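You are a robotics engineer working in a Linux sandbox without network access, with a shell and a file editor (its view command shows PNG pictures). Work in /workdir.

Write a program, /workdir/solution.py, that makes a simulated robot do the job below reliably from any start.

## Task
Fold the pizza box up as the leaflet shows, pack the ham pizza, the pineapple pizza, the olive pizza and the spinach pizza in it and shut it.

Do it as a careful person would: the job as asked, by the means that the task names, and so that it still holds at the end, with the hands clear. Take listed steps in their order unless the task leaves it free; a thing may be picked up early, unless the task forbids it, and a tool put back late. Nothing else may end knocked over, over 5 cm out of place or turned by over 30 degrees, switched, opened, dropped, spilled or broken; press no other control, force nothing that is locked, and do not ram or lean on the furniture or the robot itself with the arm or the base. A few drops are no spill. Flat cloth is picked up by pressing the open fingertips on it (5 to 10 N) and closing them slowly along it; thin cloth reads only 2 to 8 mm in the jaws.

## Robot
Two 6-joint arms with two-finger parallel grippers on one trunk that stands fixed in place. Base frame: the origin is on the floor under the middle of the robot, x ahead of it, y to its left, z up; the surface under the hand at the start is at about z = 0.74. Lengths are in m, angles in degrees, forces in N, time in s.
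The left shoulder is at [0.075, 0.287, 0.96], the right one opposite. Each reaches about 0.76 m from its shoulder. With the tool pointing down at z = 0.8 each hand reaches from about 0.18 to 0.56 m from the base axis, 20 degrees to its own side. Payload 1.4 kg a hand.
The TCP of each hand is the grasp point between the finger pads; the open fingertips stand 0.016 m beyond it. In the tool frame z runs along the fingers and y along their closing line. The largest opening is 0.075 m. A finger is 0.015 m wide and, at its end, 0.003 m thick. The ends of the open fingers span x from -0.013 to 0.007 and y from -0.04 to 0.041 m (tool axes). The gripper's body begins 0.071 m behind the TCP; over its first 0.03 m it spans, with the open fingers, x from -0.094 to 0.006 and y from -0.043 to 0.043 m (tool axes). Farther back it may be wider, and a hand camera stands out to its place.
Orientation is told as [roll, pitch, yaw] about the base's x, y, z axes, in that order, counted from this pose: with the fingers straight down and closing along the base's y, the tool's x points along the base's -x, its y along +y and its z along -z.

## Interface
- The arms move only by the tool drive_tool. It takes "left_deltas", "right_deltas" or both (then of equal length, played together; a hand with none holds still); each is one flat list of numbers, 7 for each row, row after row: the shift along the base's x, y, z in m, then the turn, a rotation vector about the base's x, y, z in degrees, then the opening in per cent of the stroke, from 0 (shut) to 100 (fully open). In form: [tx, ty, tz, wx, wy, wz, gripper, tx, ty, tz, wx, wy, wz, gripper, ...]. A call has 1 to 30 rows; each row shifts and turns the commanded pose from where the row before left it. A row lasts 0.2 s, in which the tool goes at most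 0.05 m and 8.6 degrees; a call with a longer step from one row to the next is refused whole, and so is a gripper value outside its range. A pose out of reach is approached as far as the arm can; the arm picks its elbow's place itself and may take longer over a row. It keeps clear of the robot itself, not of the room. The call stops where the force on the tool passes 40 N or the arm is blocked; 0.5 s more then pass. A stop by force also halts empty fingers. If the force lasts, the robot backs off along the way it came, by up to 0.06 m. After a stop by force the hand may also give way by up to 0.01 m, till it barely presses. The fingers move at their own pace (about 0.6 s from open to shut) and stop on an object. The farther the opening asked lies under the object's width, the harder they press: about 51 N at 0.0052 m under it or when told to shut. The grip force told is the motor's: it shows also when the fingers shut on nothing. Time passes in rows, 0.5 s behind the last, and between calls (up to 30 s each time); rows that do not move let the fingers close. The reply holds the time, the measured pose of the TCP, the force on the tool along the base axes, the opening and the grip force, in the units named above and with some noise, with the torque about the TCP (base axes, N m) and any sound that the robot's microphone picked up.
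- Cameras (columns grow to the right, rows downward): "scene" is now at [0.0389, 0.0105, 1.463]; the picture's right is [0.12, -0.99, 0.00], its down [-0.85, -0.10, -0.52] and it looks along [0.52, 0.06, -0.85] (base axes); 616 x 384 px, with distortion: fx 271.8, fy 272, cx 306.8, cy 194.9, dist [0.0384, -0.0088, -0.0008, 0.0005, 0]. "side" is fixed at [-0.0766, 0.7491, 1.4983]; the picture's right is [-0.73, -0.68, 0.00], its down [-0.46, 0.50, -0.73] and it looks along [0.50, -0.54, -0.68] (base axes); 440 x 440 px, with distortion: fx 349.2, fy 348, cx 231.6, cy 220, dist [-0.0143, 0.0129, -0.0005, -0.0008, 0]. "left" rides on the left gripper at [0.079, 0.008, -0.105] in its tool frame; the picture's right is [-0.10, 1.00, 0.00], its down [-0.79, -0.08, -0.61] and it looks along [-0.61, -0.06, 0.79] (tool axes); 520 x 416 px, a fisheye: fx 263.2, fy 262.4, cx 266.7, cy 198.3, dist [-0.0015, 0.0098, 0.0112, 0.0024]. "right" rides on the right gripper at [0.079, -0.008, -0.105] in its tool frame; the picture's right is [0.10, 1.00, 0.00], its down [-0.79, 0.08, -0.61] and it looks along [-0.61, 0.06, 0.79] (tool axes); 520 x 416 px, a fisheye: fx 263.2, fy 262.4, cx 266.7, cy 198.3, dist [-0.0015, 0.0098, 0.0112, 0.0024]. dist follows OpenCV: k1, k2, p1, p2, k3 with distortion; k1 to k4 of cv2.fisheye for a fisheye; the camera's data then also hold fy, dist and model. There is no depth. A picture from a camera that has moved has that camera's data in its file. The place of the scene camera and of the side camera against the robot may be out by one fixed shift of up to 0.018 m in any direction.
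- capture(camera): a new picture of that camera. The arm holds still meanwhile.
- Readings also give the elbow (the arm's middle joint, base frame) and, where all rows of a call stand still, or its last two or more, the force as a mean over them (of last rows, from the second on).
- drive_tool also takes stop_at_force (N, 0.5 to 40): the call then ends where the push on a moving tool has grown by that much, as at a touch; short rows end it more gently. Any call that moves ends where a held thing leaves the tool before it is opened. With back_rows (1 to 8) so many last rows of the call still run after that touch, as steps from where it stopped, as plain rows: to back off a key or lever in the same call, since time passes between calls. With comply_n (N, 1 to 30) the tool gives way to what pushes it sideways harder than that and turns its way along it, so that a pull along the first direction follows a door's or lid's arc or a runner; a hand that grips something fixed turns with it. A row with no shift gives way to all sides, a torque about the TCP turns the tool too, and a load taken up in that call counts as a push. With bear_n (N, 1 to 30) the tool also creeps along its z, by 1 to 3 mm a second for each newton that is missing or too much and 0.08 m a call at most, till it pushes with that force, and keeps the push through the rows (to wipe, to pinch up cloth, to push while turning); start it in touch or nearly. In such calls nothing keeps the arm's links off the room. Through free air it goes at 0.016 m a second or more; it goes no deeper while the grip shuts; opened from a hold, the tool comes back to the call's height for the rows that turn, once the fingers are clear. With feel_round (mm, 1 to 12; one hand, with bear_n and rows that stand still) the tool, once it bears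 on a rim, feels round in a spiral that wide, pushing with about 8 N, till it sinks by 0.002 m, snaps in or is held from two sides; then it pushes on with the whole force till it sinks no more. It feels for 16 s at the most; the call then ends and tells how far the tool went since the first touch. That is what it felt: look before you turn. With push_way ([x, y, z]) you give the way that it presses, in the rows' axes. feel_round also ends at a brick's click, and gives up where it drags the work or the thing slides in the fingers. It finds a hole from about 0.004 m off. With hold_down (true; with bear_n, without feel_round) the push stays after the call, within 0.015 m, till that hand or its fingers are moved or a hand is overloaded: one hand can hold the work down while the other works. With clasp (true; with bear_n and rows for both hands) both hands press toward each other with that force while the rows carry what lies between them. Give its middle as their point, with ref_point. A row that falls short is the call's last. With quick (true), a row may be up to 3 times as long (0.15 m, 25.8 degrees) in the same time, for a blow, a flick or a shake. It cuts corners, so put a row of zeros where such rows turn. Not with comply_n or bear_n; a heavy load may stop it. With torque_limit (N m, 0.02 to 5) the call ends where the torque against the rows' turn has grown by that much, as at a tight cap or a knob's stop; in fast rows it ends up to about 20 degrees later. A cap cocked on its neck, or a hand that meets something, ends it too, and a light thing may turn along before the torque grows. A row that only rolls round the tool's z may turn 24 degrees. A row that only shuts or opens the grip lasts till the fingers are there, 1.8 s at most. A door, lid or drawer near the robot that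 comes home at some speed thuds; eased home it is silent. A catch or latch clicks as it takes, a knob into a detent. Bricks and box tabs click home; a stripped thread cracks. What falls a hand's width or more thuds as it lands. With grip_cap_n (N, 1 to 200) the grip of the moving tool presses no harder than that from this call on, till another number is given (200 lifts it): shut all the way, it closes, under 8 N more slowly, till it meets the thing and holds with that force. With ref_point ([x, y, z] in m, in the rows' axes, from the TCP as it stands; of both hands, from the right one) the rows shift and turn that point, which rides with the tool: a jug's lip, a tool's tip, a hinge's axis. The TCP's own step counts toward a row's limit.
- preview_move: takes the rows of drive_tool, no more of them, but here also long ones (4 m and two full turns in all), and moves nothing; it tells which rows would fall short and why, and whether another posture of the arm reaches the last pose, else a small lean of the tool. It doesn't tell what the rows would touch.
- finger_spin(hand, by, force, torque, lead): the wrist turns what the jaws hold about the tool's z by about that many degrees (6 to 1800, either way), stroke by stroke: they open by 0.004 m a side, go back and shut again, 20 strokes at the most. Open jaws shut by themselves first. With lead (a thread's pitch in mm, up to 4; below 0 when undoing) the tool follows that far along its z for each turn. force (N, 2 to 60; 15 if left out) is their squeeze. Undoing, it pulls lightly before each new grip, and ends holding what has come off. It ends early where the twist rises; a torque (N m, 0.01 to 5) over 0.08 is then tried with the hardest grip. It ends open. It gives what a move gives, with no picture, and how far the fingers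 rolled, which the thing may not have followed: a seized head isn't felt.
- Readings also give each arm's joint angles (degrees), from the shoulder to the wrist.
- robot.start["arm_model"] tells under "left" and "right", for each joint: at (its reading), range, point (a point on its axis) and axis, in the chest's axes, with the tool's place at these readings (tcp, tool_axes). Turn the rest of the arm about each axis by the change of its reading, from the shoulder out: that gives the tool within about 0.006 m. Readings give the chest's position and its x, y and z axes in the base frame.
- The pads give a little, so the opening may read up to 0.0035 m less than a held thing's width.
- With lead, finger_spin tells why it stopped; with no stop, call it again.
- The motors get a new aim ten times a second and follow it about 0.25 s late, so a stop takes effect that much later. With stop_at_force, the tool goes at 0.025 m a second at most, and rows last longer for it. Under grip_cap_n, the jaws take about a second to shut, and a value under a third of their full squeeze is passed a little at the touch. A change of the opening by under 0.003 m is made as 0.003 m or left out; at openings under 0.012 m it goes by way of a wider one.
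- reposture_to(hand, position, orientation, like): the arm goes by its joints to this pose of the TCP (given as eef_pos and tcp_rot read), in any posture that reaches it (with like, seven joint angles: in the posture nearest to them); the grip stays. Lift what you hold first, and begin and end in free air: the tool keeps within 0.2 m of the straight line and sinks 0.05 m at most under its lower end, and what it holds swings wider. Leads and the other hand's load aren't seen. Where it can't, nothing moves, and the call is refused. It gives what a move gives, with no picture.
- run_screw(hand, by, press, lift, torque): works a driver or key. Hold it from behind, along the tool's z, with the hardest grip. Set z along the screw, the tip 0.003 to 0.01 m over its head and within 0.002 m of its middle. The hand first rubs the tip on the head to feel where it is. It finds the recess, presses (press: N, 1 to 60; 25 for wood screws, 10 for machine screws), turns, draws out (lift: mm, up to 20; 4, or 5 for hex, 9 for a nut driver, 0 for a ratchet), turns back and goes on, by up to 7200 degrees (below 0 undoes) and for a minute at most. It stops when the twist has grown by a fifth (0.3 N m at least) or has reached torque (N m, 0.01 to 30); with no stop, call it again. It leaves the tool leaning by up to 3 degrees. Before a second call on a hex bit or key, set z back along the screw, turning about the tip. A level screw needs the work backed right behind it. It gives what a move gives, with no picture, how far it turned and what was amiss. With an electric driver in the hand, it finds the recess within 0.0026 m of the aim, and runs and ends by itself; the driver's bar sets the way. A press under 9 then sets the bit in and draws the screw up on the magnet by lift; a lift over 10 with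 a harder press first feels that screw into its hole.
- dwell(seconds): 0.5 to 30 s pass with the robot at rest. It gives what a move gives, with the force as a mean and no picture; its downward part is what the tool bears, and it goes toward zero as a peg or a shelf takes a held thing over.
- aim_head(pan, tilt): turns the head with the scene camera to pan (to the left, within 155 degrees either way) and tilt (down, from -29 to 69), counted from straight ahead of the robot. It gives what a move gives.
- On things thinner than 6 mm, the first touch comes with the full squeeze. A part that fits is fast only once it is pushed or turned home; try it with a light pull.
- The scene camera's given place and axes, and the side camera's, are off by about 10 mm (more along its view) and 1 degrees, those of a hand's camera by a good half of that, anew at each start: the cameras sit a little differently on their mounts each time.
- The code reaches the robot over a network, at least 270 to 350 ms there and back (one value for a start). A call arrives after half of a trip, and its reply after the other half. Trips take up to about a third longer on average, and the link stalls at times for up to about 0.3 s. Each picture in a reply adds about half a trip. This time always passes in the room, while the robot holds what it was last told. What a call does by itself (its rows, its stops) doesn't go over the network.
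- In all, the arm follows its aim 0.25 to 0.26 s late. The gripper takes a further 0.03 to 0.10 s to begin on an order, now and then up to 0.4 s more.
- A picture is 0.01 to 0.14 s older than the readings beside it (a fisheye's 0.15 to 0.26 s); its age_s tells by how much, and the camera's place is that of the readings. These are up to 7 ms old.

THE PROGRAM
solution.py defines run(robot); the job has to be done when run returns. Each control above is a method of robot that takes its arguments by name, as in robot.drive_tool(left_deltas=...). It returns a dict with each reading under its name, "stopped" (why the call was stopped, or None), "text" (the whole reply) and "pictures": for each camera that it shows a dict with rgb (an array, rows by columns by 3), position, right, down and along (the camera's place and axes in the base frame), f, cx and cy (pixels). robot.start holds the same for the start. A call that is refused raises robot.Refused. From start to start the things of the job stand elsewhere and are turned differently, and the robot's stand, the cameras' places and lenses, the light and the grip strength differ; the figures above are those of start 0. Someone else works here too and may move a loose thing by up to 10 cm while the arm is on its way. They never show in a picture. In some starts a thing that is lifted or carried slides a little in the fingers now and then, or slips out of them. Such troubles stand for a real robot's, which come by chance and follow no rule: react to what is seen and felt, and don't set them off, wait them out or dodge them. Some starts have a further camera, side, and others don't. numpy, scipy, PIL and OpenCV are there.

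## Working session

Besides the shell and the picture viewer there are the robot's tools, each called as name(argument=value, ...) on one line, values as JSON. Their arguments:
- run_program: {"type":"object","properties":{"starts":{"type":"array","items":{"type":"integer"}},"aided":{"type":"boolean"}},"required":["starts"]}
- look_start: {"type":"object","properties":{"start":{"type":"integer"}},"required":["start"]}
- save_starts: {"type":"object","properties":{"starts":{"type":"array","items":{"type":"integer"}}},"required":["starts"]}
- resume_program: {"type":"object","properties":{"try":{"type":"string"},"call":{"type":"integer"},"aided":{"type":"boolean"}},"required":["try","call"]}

Start 0 reads:
clock: 0.0
left_eef_pos: [0.2576, 0.0868, 1.0054]
left_tcp_rot: [-0.5, 0.0, -0.6]
left_wrist_force: [0.1, 0.4, 0.2]
left_moment: [0.03, 0.01, -0.01]
left_width: 0.0749
left_grasp_force: 0.0
left_joint angles: [41.3, 11.0, 0.0, 86.7, 82.0, 89.6, 40.6]
left_elbow: [0.113, 0.254, 1.219]
right_eef_pos: [0.3361, -0.2054, 0.9511]
right_tcp_rot: [0.7, -0.1, 0.2]
right_wrist_force: [0.5, -0.1, 0.0]
right_moment: [0.05, -0.03, 0.01]
right_width: 0.0749
right_grasp_force: 0.1
right_joint angles: [16.2, 13.6, 0.0, 95.9, 70.2, 89.3, 15.9]
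right_elbow: [0.1388, -0.277, 1.217]
chest position: [-0.0, -0.0002, 0.96]
chest axes: [[1.0, 0.0, 0.0], [0.0, 1.0, 0.0], [0.0, 0.0, 1.0]]
head pan, tilt: [7.0, 58.6]
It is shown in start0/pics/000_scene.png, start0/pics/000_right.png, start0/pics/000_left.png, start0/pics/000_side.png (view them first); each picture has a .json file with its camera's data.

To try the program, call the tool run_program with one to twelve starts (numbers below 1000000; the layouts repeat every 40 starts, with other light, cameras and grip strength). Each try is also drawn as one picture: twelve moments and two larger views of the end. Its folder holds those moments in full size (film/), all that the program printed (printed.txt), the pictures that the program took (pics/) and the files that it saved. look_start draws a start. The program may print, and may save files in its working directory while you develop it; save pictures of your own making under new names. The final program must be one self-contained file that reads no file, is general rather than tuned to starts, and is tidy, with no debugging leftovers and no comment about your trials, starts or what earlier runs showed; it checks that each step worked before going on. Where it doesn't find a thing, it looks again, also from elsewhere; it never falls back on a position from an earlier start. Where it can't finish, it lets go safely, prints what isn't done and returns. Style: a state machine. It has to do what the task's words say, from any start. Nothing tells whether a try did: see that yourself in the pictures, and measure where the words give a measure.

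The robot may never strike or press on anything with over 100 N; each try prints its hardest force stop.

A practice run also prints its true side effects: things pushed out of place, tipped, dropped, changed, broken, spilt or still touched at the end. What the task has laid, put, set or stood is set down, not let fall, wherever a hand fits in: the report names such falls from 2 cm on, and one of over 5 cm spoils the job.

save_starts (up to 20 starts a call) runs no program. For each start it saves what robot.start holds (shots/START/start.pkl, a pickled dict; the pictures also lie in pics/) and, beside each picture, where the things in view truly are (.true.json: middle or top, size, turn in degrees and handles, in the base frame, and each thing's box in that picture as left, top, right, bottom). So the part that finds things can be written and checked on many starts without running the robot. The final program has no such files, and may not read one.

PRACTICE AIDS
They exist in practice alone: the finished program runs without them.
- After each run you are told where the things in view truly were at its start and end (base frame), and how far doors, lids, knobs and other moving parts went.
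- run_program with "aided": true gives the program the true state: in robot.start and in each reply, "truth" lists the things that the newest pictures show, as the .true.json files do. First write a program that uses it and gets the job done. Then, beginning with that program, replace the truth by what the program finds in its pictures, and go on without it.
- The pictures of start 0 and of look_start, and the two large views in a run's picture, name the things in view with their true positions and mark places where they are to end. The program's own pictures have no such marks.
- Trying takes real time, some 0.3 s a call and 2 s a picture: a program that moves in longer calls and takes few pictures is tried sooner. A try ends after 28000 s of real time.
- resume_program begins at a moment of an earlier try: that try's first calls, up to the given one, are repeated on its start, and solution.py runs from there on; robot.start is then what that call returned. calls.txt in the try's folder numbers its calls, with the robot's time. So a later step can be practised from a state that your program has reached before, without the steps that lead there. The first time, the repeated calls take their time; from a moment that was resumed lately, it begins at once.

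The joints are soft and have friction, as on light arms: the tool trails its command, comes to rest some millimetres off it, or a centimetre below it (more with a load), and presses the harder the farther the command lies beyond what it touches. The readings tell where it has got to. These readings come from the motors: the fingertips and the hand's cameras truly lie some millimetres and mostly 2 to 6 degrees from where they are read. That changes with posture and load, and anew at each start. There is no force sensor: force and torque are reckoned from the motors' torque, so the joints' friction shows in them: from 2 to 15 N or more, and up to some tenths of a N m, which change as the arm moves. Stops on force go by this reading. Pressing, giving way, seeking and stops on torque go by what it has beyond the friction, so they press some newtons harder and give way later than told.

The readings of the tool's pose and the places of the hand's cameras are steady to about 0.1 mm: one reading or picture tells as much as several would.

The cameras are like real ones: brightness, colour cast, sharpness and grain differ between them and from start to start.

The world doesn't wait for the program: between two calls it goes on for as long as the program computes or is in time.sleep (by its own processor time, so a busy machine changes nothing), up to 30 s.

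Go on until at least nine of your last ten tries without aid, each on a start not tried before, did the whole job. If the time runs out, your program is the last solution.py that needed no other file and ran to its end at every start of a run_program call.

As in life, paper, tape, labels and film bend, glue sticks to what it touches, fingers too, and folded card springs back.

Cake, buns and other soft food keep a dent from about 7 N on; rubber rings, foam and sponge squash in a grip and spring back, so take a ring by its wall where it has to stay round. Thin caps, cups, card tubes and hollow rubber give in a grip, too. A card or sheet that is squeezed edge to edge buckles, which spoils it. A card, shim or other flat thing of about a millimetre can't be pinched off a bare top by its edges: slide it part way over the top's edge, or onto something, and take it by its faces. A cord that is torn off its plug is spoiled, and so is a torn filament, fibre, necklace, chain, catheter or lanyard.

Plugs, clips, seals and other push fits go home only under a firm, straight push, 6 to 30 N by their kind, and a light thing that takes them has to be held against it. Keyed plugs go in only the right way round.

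```bash
cd /workdir; ls -laR . | head -60; cat start0/pics/*.json; nproc; free -g; python3 -V; pip list 2>/dev/null
```

```text
.:
total 16
drwxr-xr-x  4 agent agent 4096 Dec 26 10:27 .
drwxr-xr-x 22 root  root  4096 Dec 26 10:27 ..
drwxr-xr-x  2 agent agent 4096 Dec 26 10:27 pics
drwxr-xr-x  3 agent agent 4096 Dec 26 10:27 start0

./pics:
total 8
drwxr-xr-x 2 agent agent 4096 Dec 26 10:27 .
drwxr-xr-x 4 agent agent 4096 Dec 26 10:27 ..

./start0:
total 12
drwxr-xr-x 3 agent agent 4096 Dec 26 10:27 .
drwxr-xr-x 4 agent agent 4096 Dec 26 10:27 ..
drwxr-xr-x 2 agent agent 4096 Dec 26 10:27 pics

./start0/pics:
total 1280
drwxr-xr-x 2 agent agent   4096 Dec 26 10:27 .
drwxr-xr-x 3 agent agent   4096 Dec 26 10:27 ..
-rw-r--r-- 1 agent agent    274 Jan  1  1970 000_left.json
-rw-r--r-- 1 agent agent 351442 Jan  1  1970 000_left.png
-rw-r--r-- 1 agent agent    274 Jan  1  1970 000_right.json
-rw-r--r-- 1 agent agent 304679 Jan  1  1970 000_right.png
-rw-r--r-- 1 agent agent    276 Jan  1  1970 000_scene.json
-rw-r--r-- 1 agent agent 337072 Jan  1  1970 000_scene.png
-rw-r--r-- 1 agent agent    277 Jan  1  1970 000_side.json
-rw-r--r-- 1 agent agent 285454 Jan  1  1970 000_side.png
{"position": [0.1802, 0.0964, 1.1099], "right": [0.1075, 0.9941, -0.011], "down": [0.786, -0.0783, 0.6132], "along": [0.6088, -0.0745, -0.7899], "f": 263.2, "cx": 266.7, "cy": 198.3, "fy": 262.4, "dist": [-0.0015, 0.0098, 0.0112, 0.0024], "model": "fisheye", "age_s": 0.212}{"position": [0.2569, -0.2154, 1.0561], "right": [-0.1026, 0.9947, 0.0105], "down": [0.7849, 0.0745, 0.6152], "along": [0.6112, 0.0714, -0.7883], "f": 263.2, "cx": 266.7, "cy": 198.3, "fy": 262.4, "dist": [-0.0015, 0.0098, 0.0112, 0.0024], "model": "fisheye", "age_s": 0.23}{"position": [0.0389, 0.0105, 1.463], "right": [0.1225, -0.9925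, 0.0], "down": [-0.8469, -0.1045, -0.5213], "along": [0.5174, 0.0639, -0.8534], "f": 271.8, "cx": 306.8, "cy": 194.9, "fy": 272.0, "dist": [0.0384, -0.0088, -0.0008, 0.0005, 0], "model": "radial", "age_s": 0.043}{"position": [-0.0766, 0.7491, 1.4983], "right": [-0.7333, -0.6799, 0.0], "down": [-0.464, 0.5005, -0.7309], "along": [0.4969, -0.536, -0.6825], "f": 349.2, "cx": 231.6, "cy": 220.0, "fy": 348.0, "dist": [-0.0143, 0.0129, -0.0005, -0.0008, 0], "model": "radial", "age_s": 0.03}2
               total        used        free      shared  buff/cache   available
Mem:               3           0           3           0           0           3
Swap:              0           0           0
Python 3.13.15
```

View /workdir/start0/pics/000_scene.png

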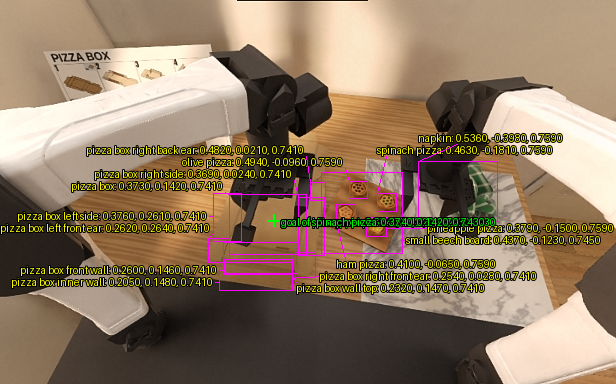

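View /workdir/start0/pics/000_side.png

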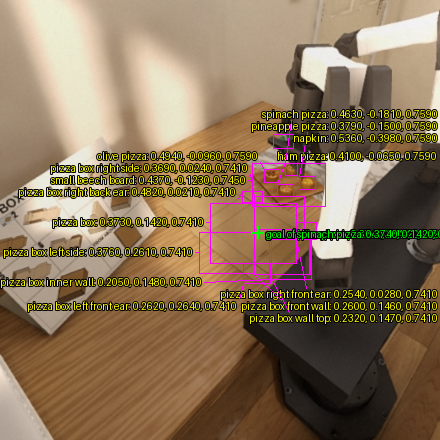

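View /workdir/start0/pics/000_left.png

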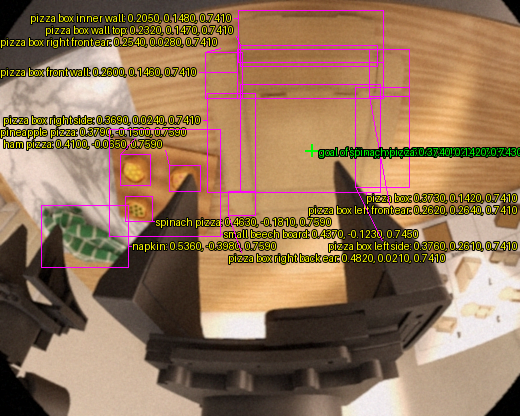

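View /workdir/start0/pics/000_right.png

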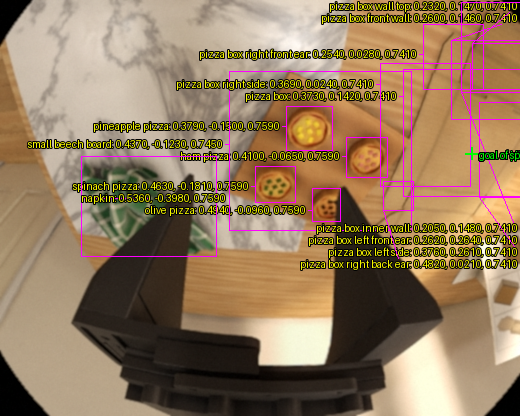

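save_starts(starts=[0,1,2,3,4,5,6,7,8,9,10,11,12,13,14,15,16,17,18,19])

```text
shots/0: start.pkl, pics/000_scene.true.json, pics/000_right.true.json, pics/000_left.true.json, pics/000_side.true.json
shots/1: start.pkl, pics/000_scene.true.json, pics/000_right.true.json, pics/000_left.true.json, pics/000_side.true.json
shots/2: start.pkl, pics/000_scene.true.json, pics/000_right.true.json, pics/000_left.true.json, pics/000_side.true.json
shots/3: start.pkl, pics/000_scene.true.json, pics/000_right.true.json, pics/000_left.true.json, pics/000_side.true.json
shots/4: start.pkl, pics/000_scene.true.json, pics/000_right.true.json, pics/000_left.true.json, pics/000_side.true.json
shots/5: start.pkl, pics/000_scene.true.json, pics/000_right.true.json, pics/000_left.true.json, pics/000_side.true.json
shots/6: start.pkl, pics/000_scene.true.json, pics/000_right.true.json, pics/000_left.true.json, pics/000_side.true.json
shots/7: start.pkl, pics/000_scene.true.json, pics/000_right.true.json, pics/000_left.true.json, pics/000_side.true.json
shots/8: start.pkl, pics/000_scene.true.json, pics/000_right.true.json, pics/000_left.true.json, pics/000_side.true.json
shots/9: start.pkl, pics/000_scene.true.json, pics/000_right.true.json, pics/000_left.true.json, pics/000_side.true.json
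shots/10: start.pkl, pics/000_scene.true.json, pics/000_right.true.json, pics/000_left.true.json, pics/000_side.true.json
shots/11: start.pkl, pics/000_scene.true.json, pics/000_right.true.json, pics/000_left.true.json, pics/000_side.true.json
shots/12: start.pkl, pics/000_scene.true.json, pics/000_right.true.json, pics/000_left.true.json, pics/000_side.true.json
shots/13: start.pkl, pics/000_scene.true.json, pics/000_right.true.json, pics/000_left.true.json, pics/000_side.true.json
shots/14: start.pkl, pics/000_scene.true.json, pics/000_right.true.json, pics/000_left.true.json, pics/000_side.true.json
shots/15: start.pkl, pics/000_scene.true.json, pics/000_right.true.json, pics/000_left.true.json, pics/000_side.true.json
shots/16: start.pkl, pics/000_scene.true.json, pics/000_right.true.json, pics/000_left.true.json, pics/000_side.true.json
shots/17: start.pkl, pics/000_scene.true.json, pics/000_right.true.json, pics/000_left.true.json, pics/000_side.true.json
shots/18: start.pkl, pics/000_scene.true.json, pics/000_right.true.json, pics/000_left.true.json, pics/000_side.true.json
shots/19: start.pkl, pics/000_scene.true.json, pics/000_right.true.json, pics/000_left.true.json, pics/000_side.true.json
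```

```bash
cd /workdir; ls -R shots/0; cat shots/0/pics/000_scene.true.json; echo; cat shots/0/pics/000_side.true.json; python3 -c "
import pickle
d=pickle.load(open('shots/0/start.pkl','rb'))
for k,v in d.items():
    if k=='pictures':
        for c,p in v.items(): print(c,{a:(b if a!='rgb' else b.shape) for a,b in p.items()})
    else: print(k,':',v)
"; python3 -c "import numpy,scipy,cv2,PIL;print(numpy.__version__,scipy.__version__,cv2.__version__,PIL.__version__)"; python3 -c "import matplotlib" ; python3 -c "import mujoco"
```

```text
shots/0:
pics
start.pkl

shots/0/pics:
000_left.json
000_left.png
000_left.true.json
000_right.json
000_right.png
000_right.true.json
000_scene.json
000_scene.png
000_scene.true.json
000_side.json
000_side.png
000_side.true.json
{"time_s": 0.0, "things": [{"name": "pizza box", "centre": [0.373, 0.142, 0.741], "size": [0.188, 0.178, 0.003], "yaw": -92.0, "tilt": 0, "foot_top_z": [0.74, 0.743], "box": [229, 194, 306, 254]}, {"name": "ham pizza", "centre": [0.41, -0.065, 0.759], "size": [0.052, 0.052, 0.018], "yaw": 70.0, "tilt": 0, "foot_top_z": [0.75, 0.768], "box": [336, 204, 355, 222]}, {"name": "pizza box inside", "top": [0.374, 0.142, 0.743], "size": [0.161, 0.141], "yaw": -92.0}, {"name": "pineapple pizza", "centre": [0.379, -0.15, 0.759], "size": [0.052, 0.052, 0.018], "yaw": 140.0, "tilt": 0, "foot_top_z": [0.75, 0.768], "box": [366, 217, 386, 236]}, {"name": "olive pizza", "centre": [0.494, -0.096, 0.759], "size": [0.052, 0.052, 0.018], "yaw": -150.0, "tilt": 0, "foot_top_z": [0.75, 0.768], "box": [349, 181, 367, 198]}, {"name": "spinach pizza", "centre": [0.463, -0.181, 0.759], "size": [0.052, 0.052, 0.018], "yaw": -80.0, "tilt": 0, "foot_top_z": [0.75, 0.768], "box": [377, 193, 396, 211]}, {"name": "small beech board", "centre":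 [0.437, -0.123, 0.745], "size": [0.19, 0.19, 0.01], "yaw": 70.0, "tilt": 0, "foot_top_z": [0.74, 0.75], "box": [321, 172, 402, 253]}, {"name": "pizza box right front ear", "centre": [0.254, 0.028, 0.741], "handles": [[0.232, 0.033, 0.741]], "moves": "turns", "axis": [0.03, 1.0, 0.0], "pivot": [0.283, 0.026, 0.741], "now": -0.0, "shut_open": [90.0, 0.0], "box": [295, 252, 315, 277]}, {"name": "pizza box front wall", "centre": [0.26, 0.146, 0.741], "moves": "turns", "axis": [0.03, 1.0, 0.0], "pivot": [0.284, 0.145, 0.741], "now": -0.0, "shut_open": [90.0, 0.0], "box": [223, 242, 297, 273]}, {"name": "pizza box wall top", "centre": [0.232, 0.147, 0.741], "moves": "turns", "axis": [0.03, 1.0, 0.0], "pivot": [0.236, 0.147, 0.741], "now": -0.0, "shut_open": [90.0, 0.0], "box": [224, 259, 292, 274]}, {"name": "pizza box inner wall", "centre": [0.205, 0.148, 0.741], "handles": [[0.19, 0.148, 0.741]], "moves": "turns", "axis": [0.03, 1.0, 0.0], "pivot": [0.229, 0.147, 0.741], "now": 0.0, "shut_open": [90.0, 0.0], "box": [219, 262, 292, 290]}, {"name": "pizza box right side", "centre": [0.369, 0.024, 0.741], "moves": "turns", "axis": [-1.0, 0.03, 0.0], "pivot": [0.37, 0.048, 0.741], "now": 0.0, "shut_open": [90.0, 0.0], "box": [298, 197, 324, 255]}, {"name": "pizza box left front ear", "centre": [0.262, 0.264, 0.741], "handles": [[0.239, 0.255, 0.741]], "moves": "turns", "axis": [0.03, 1.0, 0.0], "pivot": [0.291, 0.264, 0.741], "now": -0.0, "shut_open": [90.0, 0.0], "box": [208, 238, 229, 262]}, {"name": "pizza box left side", "centre": [0.376, 0.261, 0.741], "moves": "turns", "axis": [1.0, -0.03, 0.0], "pivot": [0.376, 0.236, 0.741], "now": 0.0, "shut_open": [90.0, 0.0], "box": [213, 193, 241, 241]}, {"name": "napkin", "centre": [0.536, -0.398, 0.759], "corners": [[0.454, -0.36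, 0.762], [0.455, -0.478, 0.741], [0.66, -0.479, 0.741], [0.617, -0.27, 0.741]], "top_z": 0.804, "own_corners": [[0.519, -0.476, 0.741], [0.457, -0.378, 0.741], [0.627, -0.301, 0.741], [0.66, -0.479, 0.741]], "lies_open": 0.32, "box": [418, 161, 497, 221]}, {"name": "pizza box right back ear", "centre": [0.482, 0.021, 0.741], "handles": [[0.502, 0.025, 0.741]], "moves": "turns", "axis": [-0.03, -1.0, 0.0], "pivot": [0.455, 0.021, 0.741], "now": 0.0, "shut_open": [90.0, 0.0], "box": [310, 182, 325, 200]}]}
{"time_s": 0.0, "things": [{"name": "pizza box", "centre": [0.373, 0.142, 0.741], "size": [0.188, 0.178, 0.003], "yaw": -92.0, "tilt": 0, "foot_top_z": [0.74, 0.743], "box": [210, 203, 296, 263]}, {"name": "ham pizza", "centre": [0.41, -0.065, 0.759], "size": [0.052, 0.052, 0.018], "yaw": 70.0, "tilt": 0, "foot_top_z": [0.75, 0.768], "box": [277, 184, 293, 196]}, {"name": "pizza box inside", "top": [0.374, 0.142, 0.743], "size": [0.161, 0.141], "yaw": -92.0}, {"name": "pineapple pizza", "centre": [0.379, -0.15, 0.759], "size": [0.052, 0.052, 0.018], "yaw": 140.0, "tilt": 0, "foot_top_z": [0.75, 0.768], "box": [299, 176, 315, 189]}, {"name": "olive pizza", "centre": [0.494, -0.096, 0.759], "size": [0.052, 0.052, 0.018], "yaw": -150.0, "tilt": 0, "foot_top_z": [0.75, 0.768], "box": [264, 169, 279, 182]}, {"name": "spinach pizza", "centre": [0.463, -0.181, 0.759], "size": [0.052, 0.052, 0.018], "yaw": -80.0, "tilt": 0, "foot_top_z": [0.75, 0.768], "box": [285, 163, 297, 175]}, {"name": "small beech board", "centre": [0.437, -0.123, 0.745], "size": [0.19, 0.19, 0.01], "yaw": 70.0, "tilt": 0, "foot_top_z": [0.74, 0.75], "box": [252, 163, 325, 206]}, {"name": "pizza box right front ear", "centre": [0.254, 0.028, 0.741], "handles": [[0.232, 0.033, 0.741]], "moves": "turns", "axis":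 [0.03, 1.0, 0.0], "pivot": [0.283, 0.026, 0.741], "now": -0.0, "shut_open": [90.0, 0.0], "box": [296, 222, 316, 239]}, {"name": "pizza box front wall", "centre": [0.26, 0.146, 0.741], "moves": "turns", "axis": [0.03, 1.0, 0.0], "pivot": [0.284, 0.145, 0.741], "now": -0.0, "shut_open": [90.0, 0.0], "box": [254, 229, 309, 274]}, {"name": "pizza box wall top", "centre": [0.232, 0.147, 0.741], "moves": "turns", "axis": [0.03, 1.0, 0.0], "pivot": [0.236, 0.147, 0.741], "now": -0.0, "shut_open": [90.0, 0.0], "box": [269, 239, 310, 274]}, {"name": "pizza box inner wall", "centre": [0.205, 0.148, 0.741], "handles": [[0.19, 0.148, 0.741]], "moves": "turns", "axis": [0.03, 1.0, 0.0], "pivot": [0.229, 0.147, 0.741], "now": 0.0, "shut_open": [90.0, 0.0], "box": [271, 239, 311, 279]}, {"name": "pizza box right side", "centre": [0.369, 0.024, 0.741], "moves": "turns", "axis": [-1.0, 0.03, 0.0], "pivot": [0.37, 0.048, 0.741], "now": 0.0, "shut_open": [90.0, 0.0], "box": [254, 196, 304, 229]}, {"name": "pizza box left front ear", "centre": [0.262, 0.264, 0.741], "handles": [[0.239, 0.255, 0.741]], "moves": "turns", "axis": [0.03, 1.0, 0.0], "pivot": [0.291, 0.264, 0.741], "now": -0.0, "shut_open": [90.0, 0.0], "box": [243, 263, 270, 283]}, {"name": "pizza box left side", "centre": [0.376, 0.261, 0.741], "moves": "turns", "axis": [1.0, -0.03, 0.0], "pivot": [0.376, 0.236, 0.741], "now": 0.0, "shut_open": [90.0, 0.0], "box": [199, 232, 254, 273]}, {"name": "napkin", "centre": [0.536, -0.398, 0.759], "corners": [[0.454, -0.36, 0.762], [0.455, -0.478, 0.741], [0.66, -0.479, 0.741], [0.617, -0.27, 0.741]], "top_z": 0.804, "own_corners": [[0.519, -0.476, 0.741], [0.457, -0.378, 0.741], [0.627, -0.301, 0.741], [0.66, -0.479, 0.741]], "lies_open": 0.32, "box": [273, 134, 293, 148]}, {"name": "pizza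 box right back ear", "centre": [0.482, 0.021, 0.741], "handles": [[0.502, 0.025, 0.741]], "moves": "turns", "axis": [-0.03, -1.0, 0.0], "pivot": [0.455, 0.021, 0.741], "now": 0.0, "shut_open": [90.0, 0.0], "box": [242, 191, 262, 202]}]}stopped : None
text : clock: 0.0
left_eef_pos: [0.2576, 0.0868, 1.0054]
left_tcp_rot: [-0.5, 0.0, -0.6]
left_wrist_force: [0.1, 0.4, 0.2]
left_moment: [0.03, 0.01, -0.01]
left_width: 0.0749
left_grasp_force: 0.0
left_joint angles: [41.3, 11.0, 0.0, 86.7, 82.0, 89.6, 40.6]
left_elbow: [0.113, 0.254, 1.219]
right_eef_pos: [0.3361, -0.2054, 0.9511]
right_tcp_rot: [0.7, -0.1, 0.2]
right_wrist_force: [0.5, -0.1, 0.0]
right_moment: [0.05, -0.03, 0.01]
right_width: 0.0749
right_grasp_force: 0.1
right_joint angles: [16.2, 13.6, 0.0, 95.9, 70.2, 89.3, 15.9]
right_elbow: [0.1388, -0.277, 1.217]
chest position: [-0.0, -0.0002, 0.96]
chest axes: [[1.0, 0.0, 0.0], [0.0, 1.0, 0.0], [0.0, 0.0, 1.0]]
head pan, tilt: [7.0, 58.6]
clock : 0.0
left_eef_pos : [0.2576, 0.0868, 1.0054]
left_tcp_rot : [-0.5, 0.0, -0.6]
left_wrist_force : [0.1, 0.4, 0.2]
left_moment : [0.03, 0.01, -0.01]
left_width : 0.0749
left_grasp_force : 0.0
left_joint angles : [41.3, 11.0, 0.0, 86.7, 82.0, 89.6, 40.6]
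left_elbow : [0.113, 0.254, 1.219]
right_eef_pos : [0.3361, -0.2054, 0.9511]
right_tcp_rot : [0.7, -0.1, 0.2]
right_wrist_force : [0.5, -0.1, 0.0]
right_moment : [0.05, -0.03, 0.01]
right_width : 0.0749
right_grasp_force : 0.1
right_joint angles : [16.2, 13.6, 0.0, 95.9, 70.2, 89.3, 15.9]
right_elbow : [0.1388, -0.277, 1.217]
chest position : [-0.0, -0.0002, 0.96]
chest axes : [[1.0, 0.0, 0.0], [0.0, 1.0, 0.0], [0.0, 0.0, 1.0]]
head pan, tilt : [7.0, 58.6]
scene {'position': array([0.0389, 0.0105, 1.463 ]), 'right': array([ 0.1225, -0.9925,  0.    ]), 'down': array([-0.8469, -0.1045, -0.5213]), 'along': array([ 0.5174,  0.0639, -0.8534]), 'f': 271.8, 'cx': 306.8, 'cy': 194.9, 'fy': 272.0, 'dist': array([ 0.0384, -0.0088, -0.0008,  0.0005,  0.    ]), 'model': 'radial', 'age_s': 0.043, 'rgb': (384, 616, 3)}
right {'position': array([ 0.2569, -0.2154,  1.0561]), 'right': array([-0.1026,  0.9947,  0.0105]), 'down': array([0.7849, 0.0745, 0.6152]), 'along': array([ 0.6112,  0.0714, -0.7883]), 'f': 263.2, 'cx': 266.7, 'cy': 198.3, 'fy': 262.4, 'dist': array([-0.0015,  0.0098,  0.0112,  0.0024]), 'model': 'fisheye', 'age_s': 0.23, 'rgb': (416, 520, 3)}
left {'position': array([0.1802, 0.0964, 1.1099]), 'right': array([ 0.1075,  0.9941, -0.011 ]), 'down': array([ 0.786 , -0.0783,  0.6132]), 'along': array([ 0.6088, -0.0745, -0.7899]), 'f': 263.2, 'cx': 266.7, 'cy': 198.3, 'fy': 262.4, 'dist': array([-0.0015,  0.0098,  0.0112,  0.0024]), 'model': 'fisheye', 'age_s': 0.212, 'rgb': (416, 520, 3)}
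side {'position': array([-0.0766,  0.7491,  1.4983]), 'right': array([-0.7333, -0.6799,  0.    ]), 'down': array([-0.464 ,  0.5005, -0.7309]), 'along': array([ 0.4969, -0.536 , -0.6825]), 'f': 349.2, 'cx': 231.6, 'cy': 220.0, 'fy': 348.0, 'dist': array([-0.0143,  0.0129, -0.0005, -0.0008,  0.    ]), 'model': 'radial', 'age_s': 0.03, 'rgb': (440, 440, 3)}
arm_model : {'left': {'at': [41.27, 11.02, 0.0, 86.71, 81.96, 89.58, 40.63], 'range': [[-148.0, 173.0], [-88.0, 118.0], [0.0, 0.0], [2.0, 175.0], [-88.0, 88.0], [2.0, 178.0], [-118.0, 118.0]], 'point': [[0.06, 0.3, -0.0409], [0.075, 0.2868, 0.0], [0.075, 0.2868, 0.0], [0.1129, 0.2535, 0.2591], [0.3015, 0.088, 0.2856], [0.3315, 0.0617, 0.2118], [0.3017, 0.0875, 0.1763]], 'axis': [[0.0, 0.0, -1.0], [0.6596, 0.7516, 0.0], [0.0, 0.0, 0.0], [0.6596, 0.7516, 0.0], [0.6596, 0.7516, 0.0], [0.7516, -0.6596, 0.0053], [0.0009, 0.0091, 1.0]], 'slides': [False, False, False, False, False, False, False], 'tcp': [0.2576, 0.0868, 0.0454], 'tool_axes': [[-0.9999, 0.0112, 0.0008], [0.0112, 0.9999, -0.0091], [-0.0009, -0.0091, -1.0]]}, 'right': {'at': [16.17, 13.55, 0.0, 95.91, 70.25, 89.33, 15.95], 'range': [[-148.0, 173.0], [-88.0, 118.0], [0.0, 0.0], [2.0, 175.0], [-88.0, 88.0], [2.0, 178.0], [-118.0, 118.0]], 'point': [[0.06, -0.3, -0.0409], [0.0792, -0.2944, 0.0], [0.0792, -0.2944, 0.0], [0.1386, -0.2772, 0.2566], [0.3797, -0.2073, 0.2316], [0.418, -0.1962, 0.1578], [0.3801, -0.2067, 0.1223]], 'axis': [[0.0, 0.0, 1.0], [-0.2785, 0.9604, 0.0], [0.0, 0.0, 0.0], [-0.2785, 0.9604, 0.0], [-0.2785, 0.9604, 0.0], [-0.9604, -0.2785, -0.0051], [0.0017, 0.0126, -0.9999]], 'slides': [False, False, False, False, False, False, False], 'tcp': [0.3363, -0.2053, -0.0088], 'tool_axes': [[-1.0, -0.0039, -0.0017], [-0.0039, 0.9999, 0.0126], [0.0017, 0.0126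, -0.9999]]}}
2.3.5 1.16.1 4.12.0 12.3.0Traceback (most recent call last):
  File "<string>", line 1, in <module>
    import matplotlib
ModuleNotFoundError: No module named 'matplotlib'
```

save_starts(starts=[20,21,22,23,24,25,26,27,28,29,30,31,32,33,34,35,36,37,38,39])

```text
shots/20: start.pkl, pics/000_scene.true.json, pics/000_right.true.json, pics/000_left.true.json, pics/000_side.true.json
shots/21: start.pkl, pics/000_scene.true.json, pics/000_right.true.json, pics/000_left.true.json, pics/000_side.true.json
shots/22: start.pkl, pics/000_scene.true.json, pics/000_right.true.json, pics/000_left.true.json, pics/000_side.true.json
shots/23: start.pkl, pics/000_scene.true.json, pics/000_right.true.json, pics/000_left.true.json, pics/000_side.true.json
shots/24: start.pkl, pics/000_scene.true.json, pics/000_right.true.json, pics/000_left.true.json, pics/000_side.true.json
shots/25: start.pkl, pics/000_scene.true.json, pics/000_right.true.json, pics/000_left.true.json, pics/000_side.true.json
shots/26: start.pkl, pics/000_scene.true.json, pics/000_right.true.json, pics/000_left.true.json, pics/000_side.true.json
shots/27: start.pkl, pics/000_scene.true.json, pics/000_right.true.json, pics/000_left.true.json, pics/000_side.true.json
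shots/28: start.pkl, pics/000_scene.true.json, pics/000_right.true.json, pics/000_left.true.json, pics/000_side.true.json
shots/29: start.pkl, pics/000_scene.true.json, pics/000_right.true.json, pics/000_left.true.json, pics/000_side.true.json
shots/30: start.pkl, pics/000_scene.true.json, pics/000_right.true.json, pics/000_left.true.json, pics/000_side.true.json
shots/31: start.pkl, pics/000_scene.true.json, pics/000_right.true.json, pics/000_left.true.json, pics/000_side.true.json
shots/32: start.pkl, pics/000_scene.true.json, pics/000_right.true.json, pics/000_left.true.json, pics/000_side.true.json
shots/33: start.pkl, pics/000_scene.true.json, pics/000_right.true.json, pics/000_left.true.json, pics/000_side.true.json
shots/34: start.pkl, pics/000_scene.true.json, pics/000_right.true.json, pics/000_left.true.json, pics/000_side.true.json
shots/35: start.pkl, pics/000_scene.true.json, pics/000_right.true.json, pics/000_left.true.json, pics/000_side.true.json
shots/36: start.pkl, pics/000_scene.true.json, pics/000_right.true.json, pics/000_left.true.json, pics/000_side.true.json
shots/37: start.pkl, pics/000_scene.true.json, pics/000_right.true.json, pics/000_left.true.json, pics/000_side.true.json
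shots/38: start.pkl, pics/000_scene.true.json, pics/000_right.true.json, pics/000_left.true.json, pics/000_side.true.json
shots/39: start.pkl, pics/000_scene.true.json, pics/000_right.true.json, pics/000_left.true.json, pics/000_side.true.json
```

```bash
cd /workdir; mkdir -p tools tmp; cat > tools/mont.py <<'E'
import sys,cv2,numpy as np
def mont(files,out,cols=3,scale=1.0,labels=None):
    ims=[cv2.imread(f) if isinstance(f,str) else f for f in files]
    ims=[cv2.resize(i,None,fx=scale,fy=scale,interpolation=cv2.INTER_CUBIC if scale>1 else cv2.INTER_AREA) for i in ims]
    h=max(i.shape[0] for i in ims); w=max(i.shape[1] for i in ims)
    rows=(len(ims)+cols-1)//cols
    M=np.zeros((rows*h,cols*w,3),np.uint8)
    for k,i in enumerate(ims):
        r,c=divmod(k,cols); M[r*h:r*h+i.shape[0],c*w:c*w+i.shape[1]]=i
        lab=labels[k] if labels else (files[k][-28:] if isinstance(files[k],str) else str(k))
        cv2.putText(M,lab,(c*w+3,r*h+14),cv2.FONT_HERSHEY_SIMPLEX,0.45,(0,0,0),3)
        cv2.putText(M,lab,(c*w+3,r*h+14),cv2.FONT_HERSHEY_SIMPLEX,0.45,(0,255,255),1)
    cv2.imwrite(out,M)
if __name__=='__main__':
    mont(sys.argv[4:],sys.argv[1],int(sys.argv[2]),float(sys.argv[3]))
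E
python3 tools/mont.py tmp/m.png 3 1 $(for i in 0 1 2 3 4 5 6 7 8 9 10 11; do echo shots/$i/pics/000_scene.png; done)
python3 - <<'E'
import json,glob,pickle
for s in range(40):
    T={}
    for f in glob.glob(f'shots/{s}/pics/*.true.json'):
        for t in json.load(open(f))['things']: T[t['name']]=t
    b=T.get('pizza box'); bd=[t for n,t in T.items() if 'board' in n]
    d=pickle.load(open(f'shots/{s}/start.pkl','rb'))
    print(s,b['centre'],b['size'],b['yaw'],[ (t['name'],t['centre'],t['size'],t['yaw']) for t in bd],T['ham pizza']['size'] if 'ham pizza' in T else None,[n for n in T if 'pizza' not in n and 'board' not in n], d['chest position'])
E
```

```text
0 [0.373, 0.142, 0.741] [0.188, 0.178, 0.003] -92.0 [('small beech board', [0.437, -0.123, 0.745], [0.19, 0.19, 0.01], 70.0)] [0.052, 0.052, 0.018] ['napkin'] [-0.0, -0.0002, 0.96]
1 [0.412, 0.193, 0.741] [0.188, 0.178, 0.003] -102.0 [('small beech board', [0.469, -0.101, 0.745], [0.19, 0.19, 0.01], 96.0)] [0.052, 0.052, 0.018] [] [-0.0, 0.0, 0.96]
2 [0.351, 0.068, 0.741] [0.188, 0.178, 0.003] -86.0 [('small beech board', [0.439, -0.189, 0.745], [0.19, 0.19, 0.01], -173.0)] [0.052, 0.052, 0.018] [] [0.0001, -0.0001, 0.9599]
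3 [0.411, 0.162, 0.741] [0.188, 0.178, 0.003] -98.0 [] [0.052, 0.052, 0.018] [] [-0.0, 0.0001, 0.9602]
4 [0.371, 0.069, 0.741] [0.188, 0.178, 0.003] -98.0 [('small beech board', [0.423, -0.233, 0.745], [0.19, 0.19, 0.01], -96.0)] [0.052, 0.052, 0.018] [] [-0.0, -0.0, 0.9599]
5 [0.323, 0.174, 0.741] [0.188, 0.178, 0.003] -99.0 [('small beech board', [0.365, -0.13, 0.745], [0.19, 0.19, 0.01], -102.0)] [0.052, 0.052, 0.018] [] [0.0, 0.0003, 0.9601]
6 [0.351, 0.187, 0.741] [0.188, 0.178, 0.003] -95.0 [('small beech board', [0.393, -0.105, 0.745], [0.19, 0.19, 0.01], -77.0)] [0.052, 0.052, 0.018] [] [-0.0, 0.0, 0.96]
7 [0.293, 0.25, 0.741] [0.188, 0.178, 0.003] -96.0 [] [0.052, 0.052, 0.018] [] [-0.0, -0.0001, 0.9599]
8 [0.388, 0.05, 0.741] [0.188, 0.178, 0.003] -82.0 [('small beech board', [0.45, -0.22, 0.745], [0.19, 0.19, 0.01], -66.0)] [0.052, 0.052, 0.018] [] [-0.0, -0.0002, 0.9601]
9 [0.292, 0.205, 0.741] [0.188, 0.178, 0.003] -104.0 [('small beech board', [0.453, -0.132, 0.745], [0.19, 0.19, 0.01], 3.0)] [0.052, 0.052, 0.018] [] [-0.0002, -0.0, 0.9597]
10 [0.345, 0.14, 0.741] [0.188, 0.178, 0.003] -117.0 [('small beech board', [0.346, -0.21, 0.745], [0.19, 0.19, 0.01], 91.0)] [0.052, 0.052, 0.018] [] [-0.0, 0.0002, 0.9599]
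11 [0.374, 0.179, 0.741] [0.188, 0.178, 0.003] -106.0 [('small beech board', [0.387, -0.167, 0.745], [0.19, 0.19, 0.01], 92.0)] [0.052, 0.052, 0.018] [] [-0.0001, 0.0, 0.9599]
12 [0.364, 0.24, 0.741] [0.188, 0.178, 0.003] -86.0 [('small beech board', [0.444, -0.053, 0.745], [0.19, 0.19, 0.01], 1.0)] [0.052, 0.052, 0.018] [] [-0.0, 0.0001, 0.9599]
13 [0.342, 0.167, 0.741] [0.188, 0.178, 0.003] -100.0 [('small beech board', [0.378, -0.099, 0.745], [0.19, 0.19, 0.01], -16.0)] [0.052, 0.052, 0.018] [] [-0.0001, -0.0, 0.96]
14 [0.369, 0.044, 0.741] [0.188, 0.178, 0.003] -71.0 [('small beech board', [0.396, -0.232, 0.745], [0.19, 0.19, 0.01], -70.0)] [0.052, 0.052, 0.018] [] [0.0, 0.0, 0.96]
15 [0.431, 0.226, 0.741] [0.188, 0.178, 0.003] -83.0 [('small beech board', [0.413, -0.094, 0.745], [0.19, 0.19, 0.01], 98.0)] [0.052, 0.052, 0.018] [] [0.0001, -0.0001, 0.9599]
16 [0.41, 0.139, 0.741] [0.188, 0.178, 0.003] -88.0 [('small beech board', [0.538, -0.141, 0.745], [0.19, 0.19, 0.01], -103.0)] [0.052, 0.052, 0.018] [] [0.0, 0.0, 0.9598]
17 [0.33, 0.206, 0.741] [0.188, 0.178, 0.003] -86.0 [('small beech board', [0.363, -0.062, 0.745], [0.19, 0.19, 0.01], -95.0)] [0.052, 0.052, 0.018] [] [0.0001, -0.0001, 0.96]
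18 [0.393, 0.075, 0.741] [0.188, 0.178, 0.003] -92.0 [('small beech board', [0.437, -0.196, 0.745], [0.19, 0.19, 0.01], -2.0)] [0.052, 0.052, 0.018] [] [-0.0001, 0.0001, 0.9601]
19 [0.441, 0.204, 0.741] [0.188, 0.178, 0.003] -87.0 [] [0.052, 0.052, 0.018] ['napkin'] [-0.0001, 0.0001, 0.96]
20 [0.394, 0.307, 0.741] [0.188, 0.178, 0.003] -98.0 [] [0.052, 0.052, 0.018] [] [-0.0, -0.0, 0.9598]
21 [0.322, 0.116, 0.741] [0.188, 0.178, 0.003] -98.0 [('small beech board', [0.418, -0.162, 0.745], [0.19, 0.19, 0.01], 121.0)] [0.052, 0.052, 0.018] [] [-0.0, 0.0001, 0.96]
22 [0.36, 0.225, 0.741] [0.188, 0.178, 0.003] -84.0 [('small beech board', [0.403, -0.045, 0.745], [0.19, 0.19, 0.01], -180.0)] [0.052, 0.052, 0.018] [] [-0.0001, -0.0001, 0.96]
23 [0.298, 0.182, 0.741] [0.188, 0.178, 0.003] -88.0 [] [0.052, 0.052, 0.018] [] [-0.0002, -0.0001, 0.96]
24 [0.331, 0.151, 0.741] [0.188, 0.178, 0.003] -107.0 [] [0.052, 0.052, 0.018] [] [0.0, -0.0, 0.9599]
25 [0.383, 0.164, 0.741] [0.188, 0.178, 0.003] -92.0 [] [0.052, 0.052, 0.018] [] [0.0001, 0.0, 0.96]
26 [0.379, 0.2, 0.741] [0.188, 0.178, 0.003] -106.0 [] [0.052, 0.052, 0.018] [] [-0.0001, 0.0, 0.9601]
27 [0.392, 0.043, 0.741] [0.188, 0.178, 0.003] -78.0 [('small beech board', [0.461, -0.21, 0.745], [0.19, 0.19, 0.01], -159.0)] [0.052, 0.052, 0.018] [] [-0.0001, 0.0001, 0.9599]
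28 [0.43, 0.242, 0.741] [0.188, 0.178, 0.003] -102.0 [('small beech board', [0.471, -0.052, 0.745], [0.19, 0.19, 0.01], 79.0)] [0.052, 0.052, 0.018] [] [0.0, 0.0001, 0.9602]
29 [0.302, 0.081, 0.741] [0.188, 0.178, 0.003] -66.0 [('small beech board', [0.363, -0.212, 0.745], [0.19, 0.19, 0.01], -90.0)] [0.052, 0.052, 0.018] ['napkin'] [-0.0, 0.0002, 0.9599]
30 [0.286, 0.196, 0.741] [0.188, 0.178, 0.003] -111.0 [('small beech board', [0.356, -0.14, 0.745], [0.19, 0.19, 0.01], -167.0)] [0.052, 0.052, 0.018] ['napkin'] [0.0, -0.0001, 0.9599]
31 [0.362, 0.171, 0.741] [0.188, 0.178, 0.003] -95.0 [] [0.052, 0.052, 0.018] ['napkin'] [-0.0001, -0.0, 0.9599]
32 [0.34, 0.173, 0.741] [0.188, 0.178, 0.003] -106.0 [] [0.052, 0.052, 0.018] ['napkin'] [0.0002, 0.0, 0.9599]
33 [0.349, 0.211, 0.741] [0.188, 0.178, 0.003] -90.0 [('small beech board', [0.356, -0.071, 0.745], [0.19, 0.19, 0.01], 91.0)] [0.052, 0.052, 0.018] [] [-0.0001, 0.0, 0.9599]
34 [0.409, 0.198, 0.741] [0.188, 0.178, 0.003] -92.0 [('small beech board', [0.467, -0.074, 0.745], [0.19, 0.19, 0.01], -20.0)] [0.052, 0.052, 0.018] [] [0.0002, -0.0003, 0.9601]
35 [0.368, 0.163, 0.741] [0.188, 0.178, 0.003] -99.0 [('small beech board', [0.43, -0.176, 0.745], [0.19, 0.19, 0.01], -81.0)] [0.052, 0.052, 0.018] [] [0.0003, -0.0, 0.96]
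36 [0.351, 0.16, 0.741] [0.188, 0.178, 0.003] -98.0 [('small beech board', [0.432, -0.092, 0.745], [0.19, 0.19, 0.01], -95.0)] [0.052, 0.052, 0.018] [] [-0.0, -0.0, 0.96]
37 [0.376, 0.083, 0.741] [0.188, 0.178, 0.003] -99.0 [('small beech board', [0.417, -0.189, 0.745], [0.19, 0.19, 0.01], -173.0)] [0.052, 0.052, 0.018] [] [0.0001, 0.0001, 0.9599]
38 [0.353, 0.233, 0.741] [0.188, 0.178, 0.003] -105.0 [] [0.052, 0.052, 0.018] [] [-0.0002, -0.0001, 0.9601]
39 [0.296, 0.154, 0.741] [0.188, 0.178, 0.003] -77.0 [('small beech board', [0.309, -0.15, 0.745], [0.19, 0.19, 0.01], -1.0)] [0.052, 0.052, 0.018] [] [0.0002, 0.0, 0.96]
```

View /workdir/tmp/m.png

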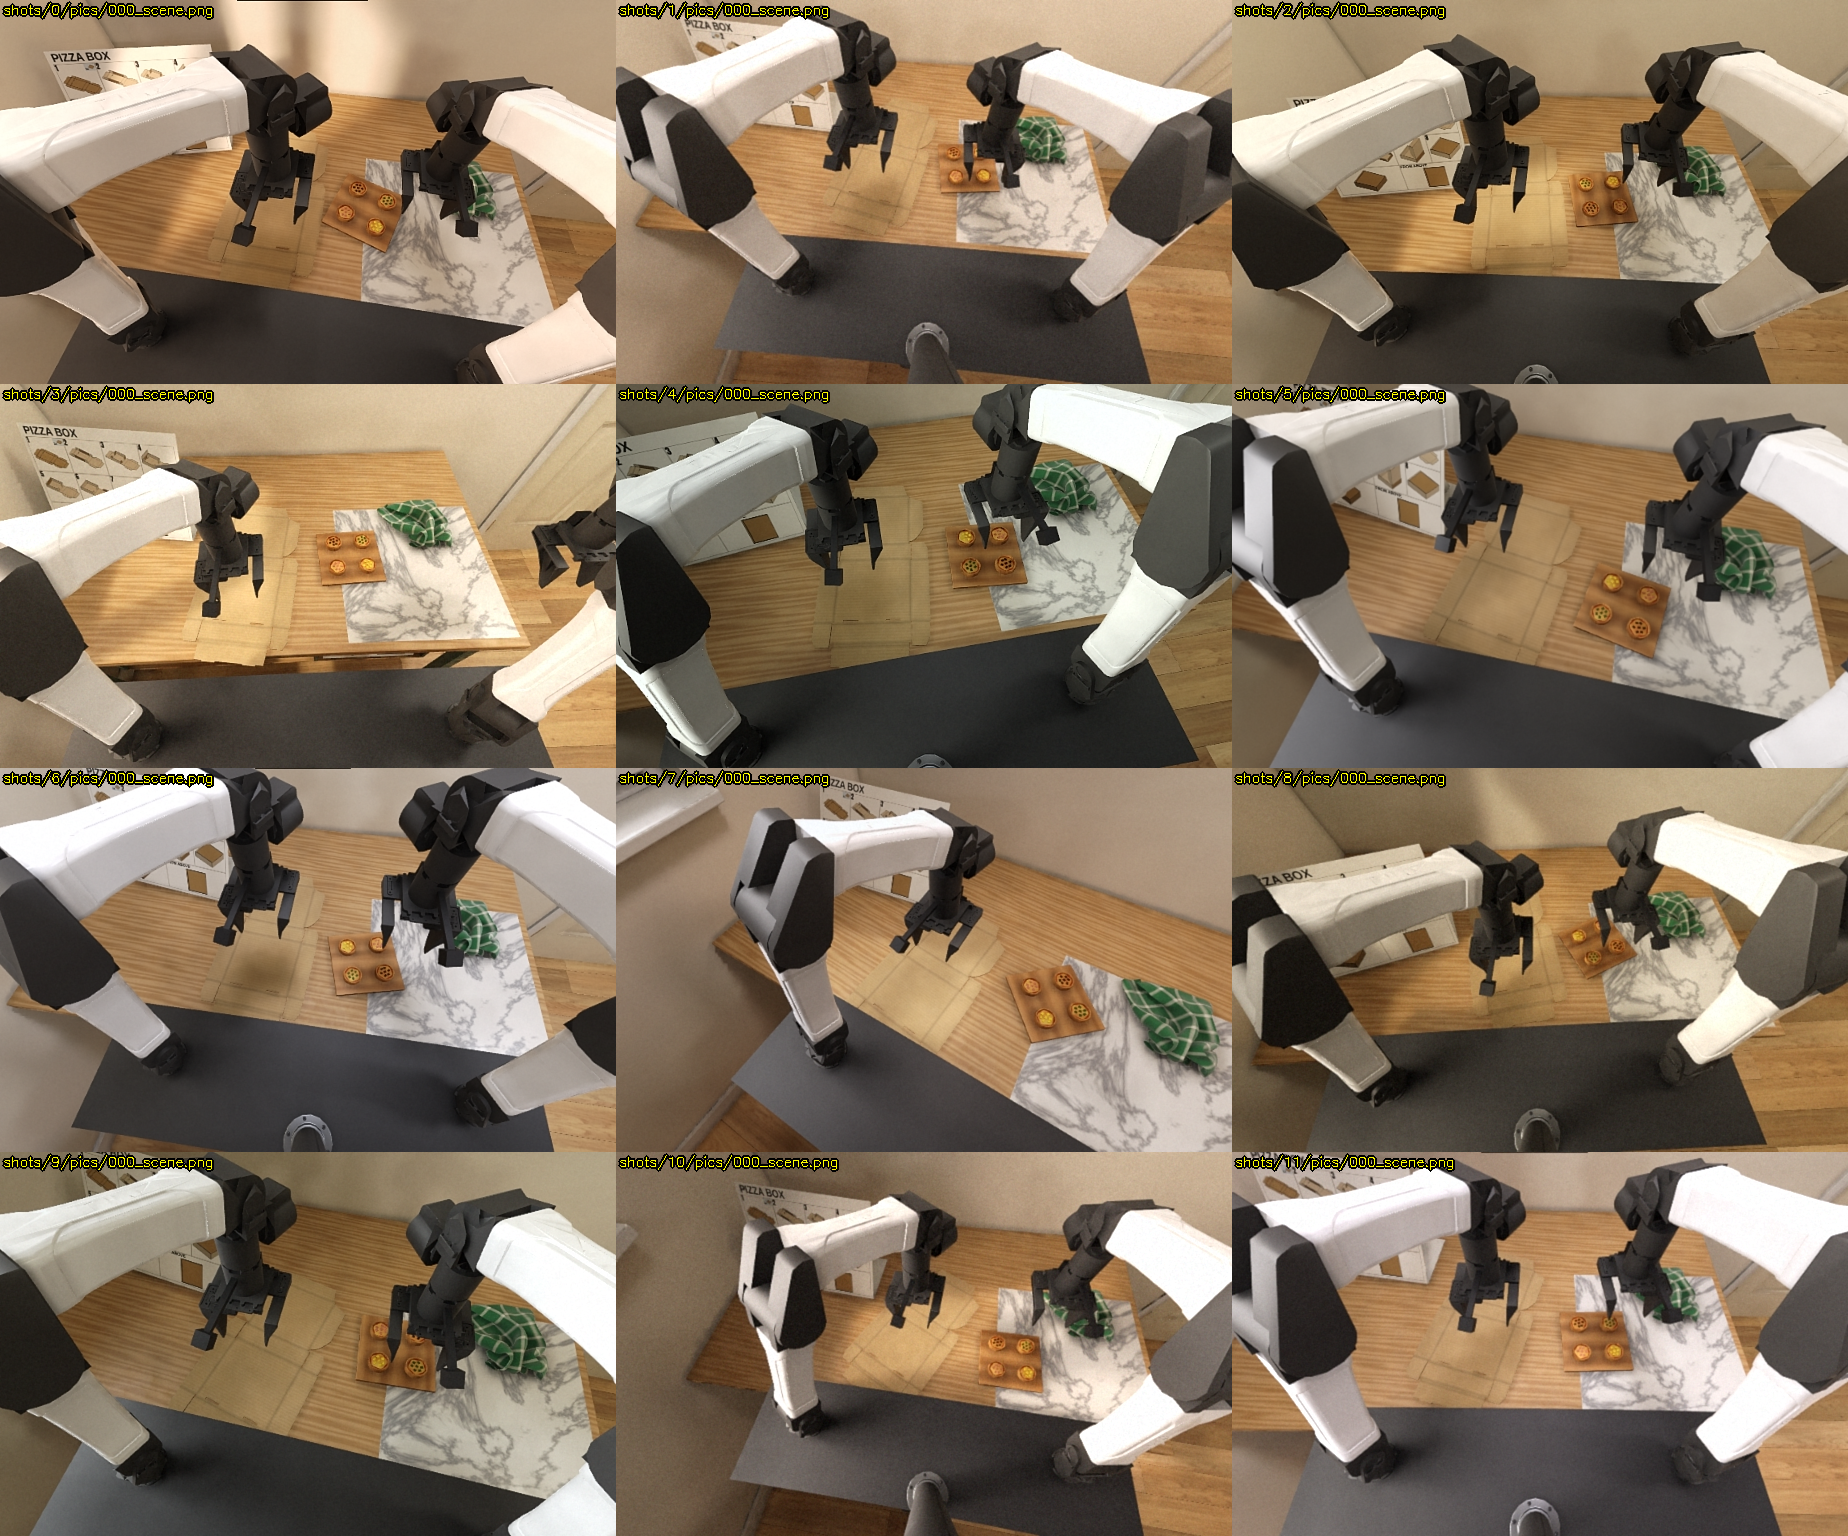

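```bash
cd /workdir; cat > solution.py <<'E'
import numpy as np, json, pickle
from scipy.spatial.transform import Rotation as Rot
R0=np.diag([-1.,1,-1])
def rot_of(rpy): return Rot.from_euler('xyz',rpy,degrees=True).as_matrix()@R0
class B:
    def __init__(s,robot):
        s.r=robot; s.last=robot.start
    def pose(s,h): return np.array(s.last[h+'_eef_pos']),rot_of(s.last[h+'_tcp_rot'])
    def go(s,h,p,rpy,g=100):
        p0,Ra=s.pose(h); Rb=rot_of(rpy)
        d=np.array(p)-p0; w=Rot.from_matrix(Rb@Ra.T).as_rotvec(degrees=True)
        n=int(max(np.linalg.norm(d)/0.03,np.linalg.norm(w)/6))+1
        rows=[*(d/n),*(w/n),g]*n
        s.last=s.r.drive_tool(**{h+'_deltas':[float(x) for x in rows]})
        print(h,p,rpy,'->',s.last[h+'_eef_pos'],s.last[h+'_tcp_rot'],s.last['stopped'],s.last[h+'_wrist_force'],list(s.last['pictures']))
def run(robot):
    b=B(robot)
    for t in robot.start['truth']: print(t)
    b.go('left',[0.25,0.5,1.0],[0,0,0])
    print(b.last['text'])
    b.go('right',[0.25,-0.45,1.0],[0,0,0])
    r=robot.capture(camera='scene'); print(r['text'])
    for t in r['truth']: print(t)
    r=robot.aim_head(pan=35,tilt=45); print(r['text'])
    b.go('left',[0.15,0.55,0.95],[0,0,0])
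    r=robot.capture(camera='scene')
    b.go('left',[0.40,0.38,0.95],[0,-10,20])
    robot.capture(camera='left')
    b.go('left',[0.46,0.42,0.93],[0,-10,30])
    robot.capture(camera='left')
    b.go('left',[0.46,0.14,0.9],[0,20,0])
    r=robot.capture(camera='left')
    for t in r['truth']: print(t)
    b.go('left',[0.3,0.14,0.85],[0,20,0])
    robot.capture(camera='left')
E
```

```text
(no output)
```

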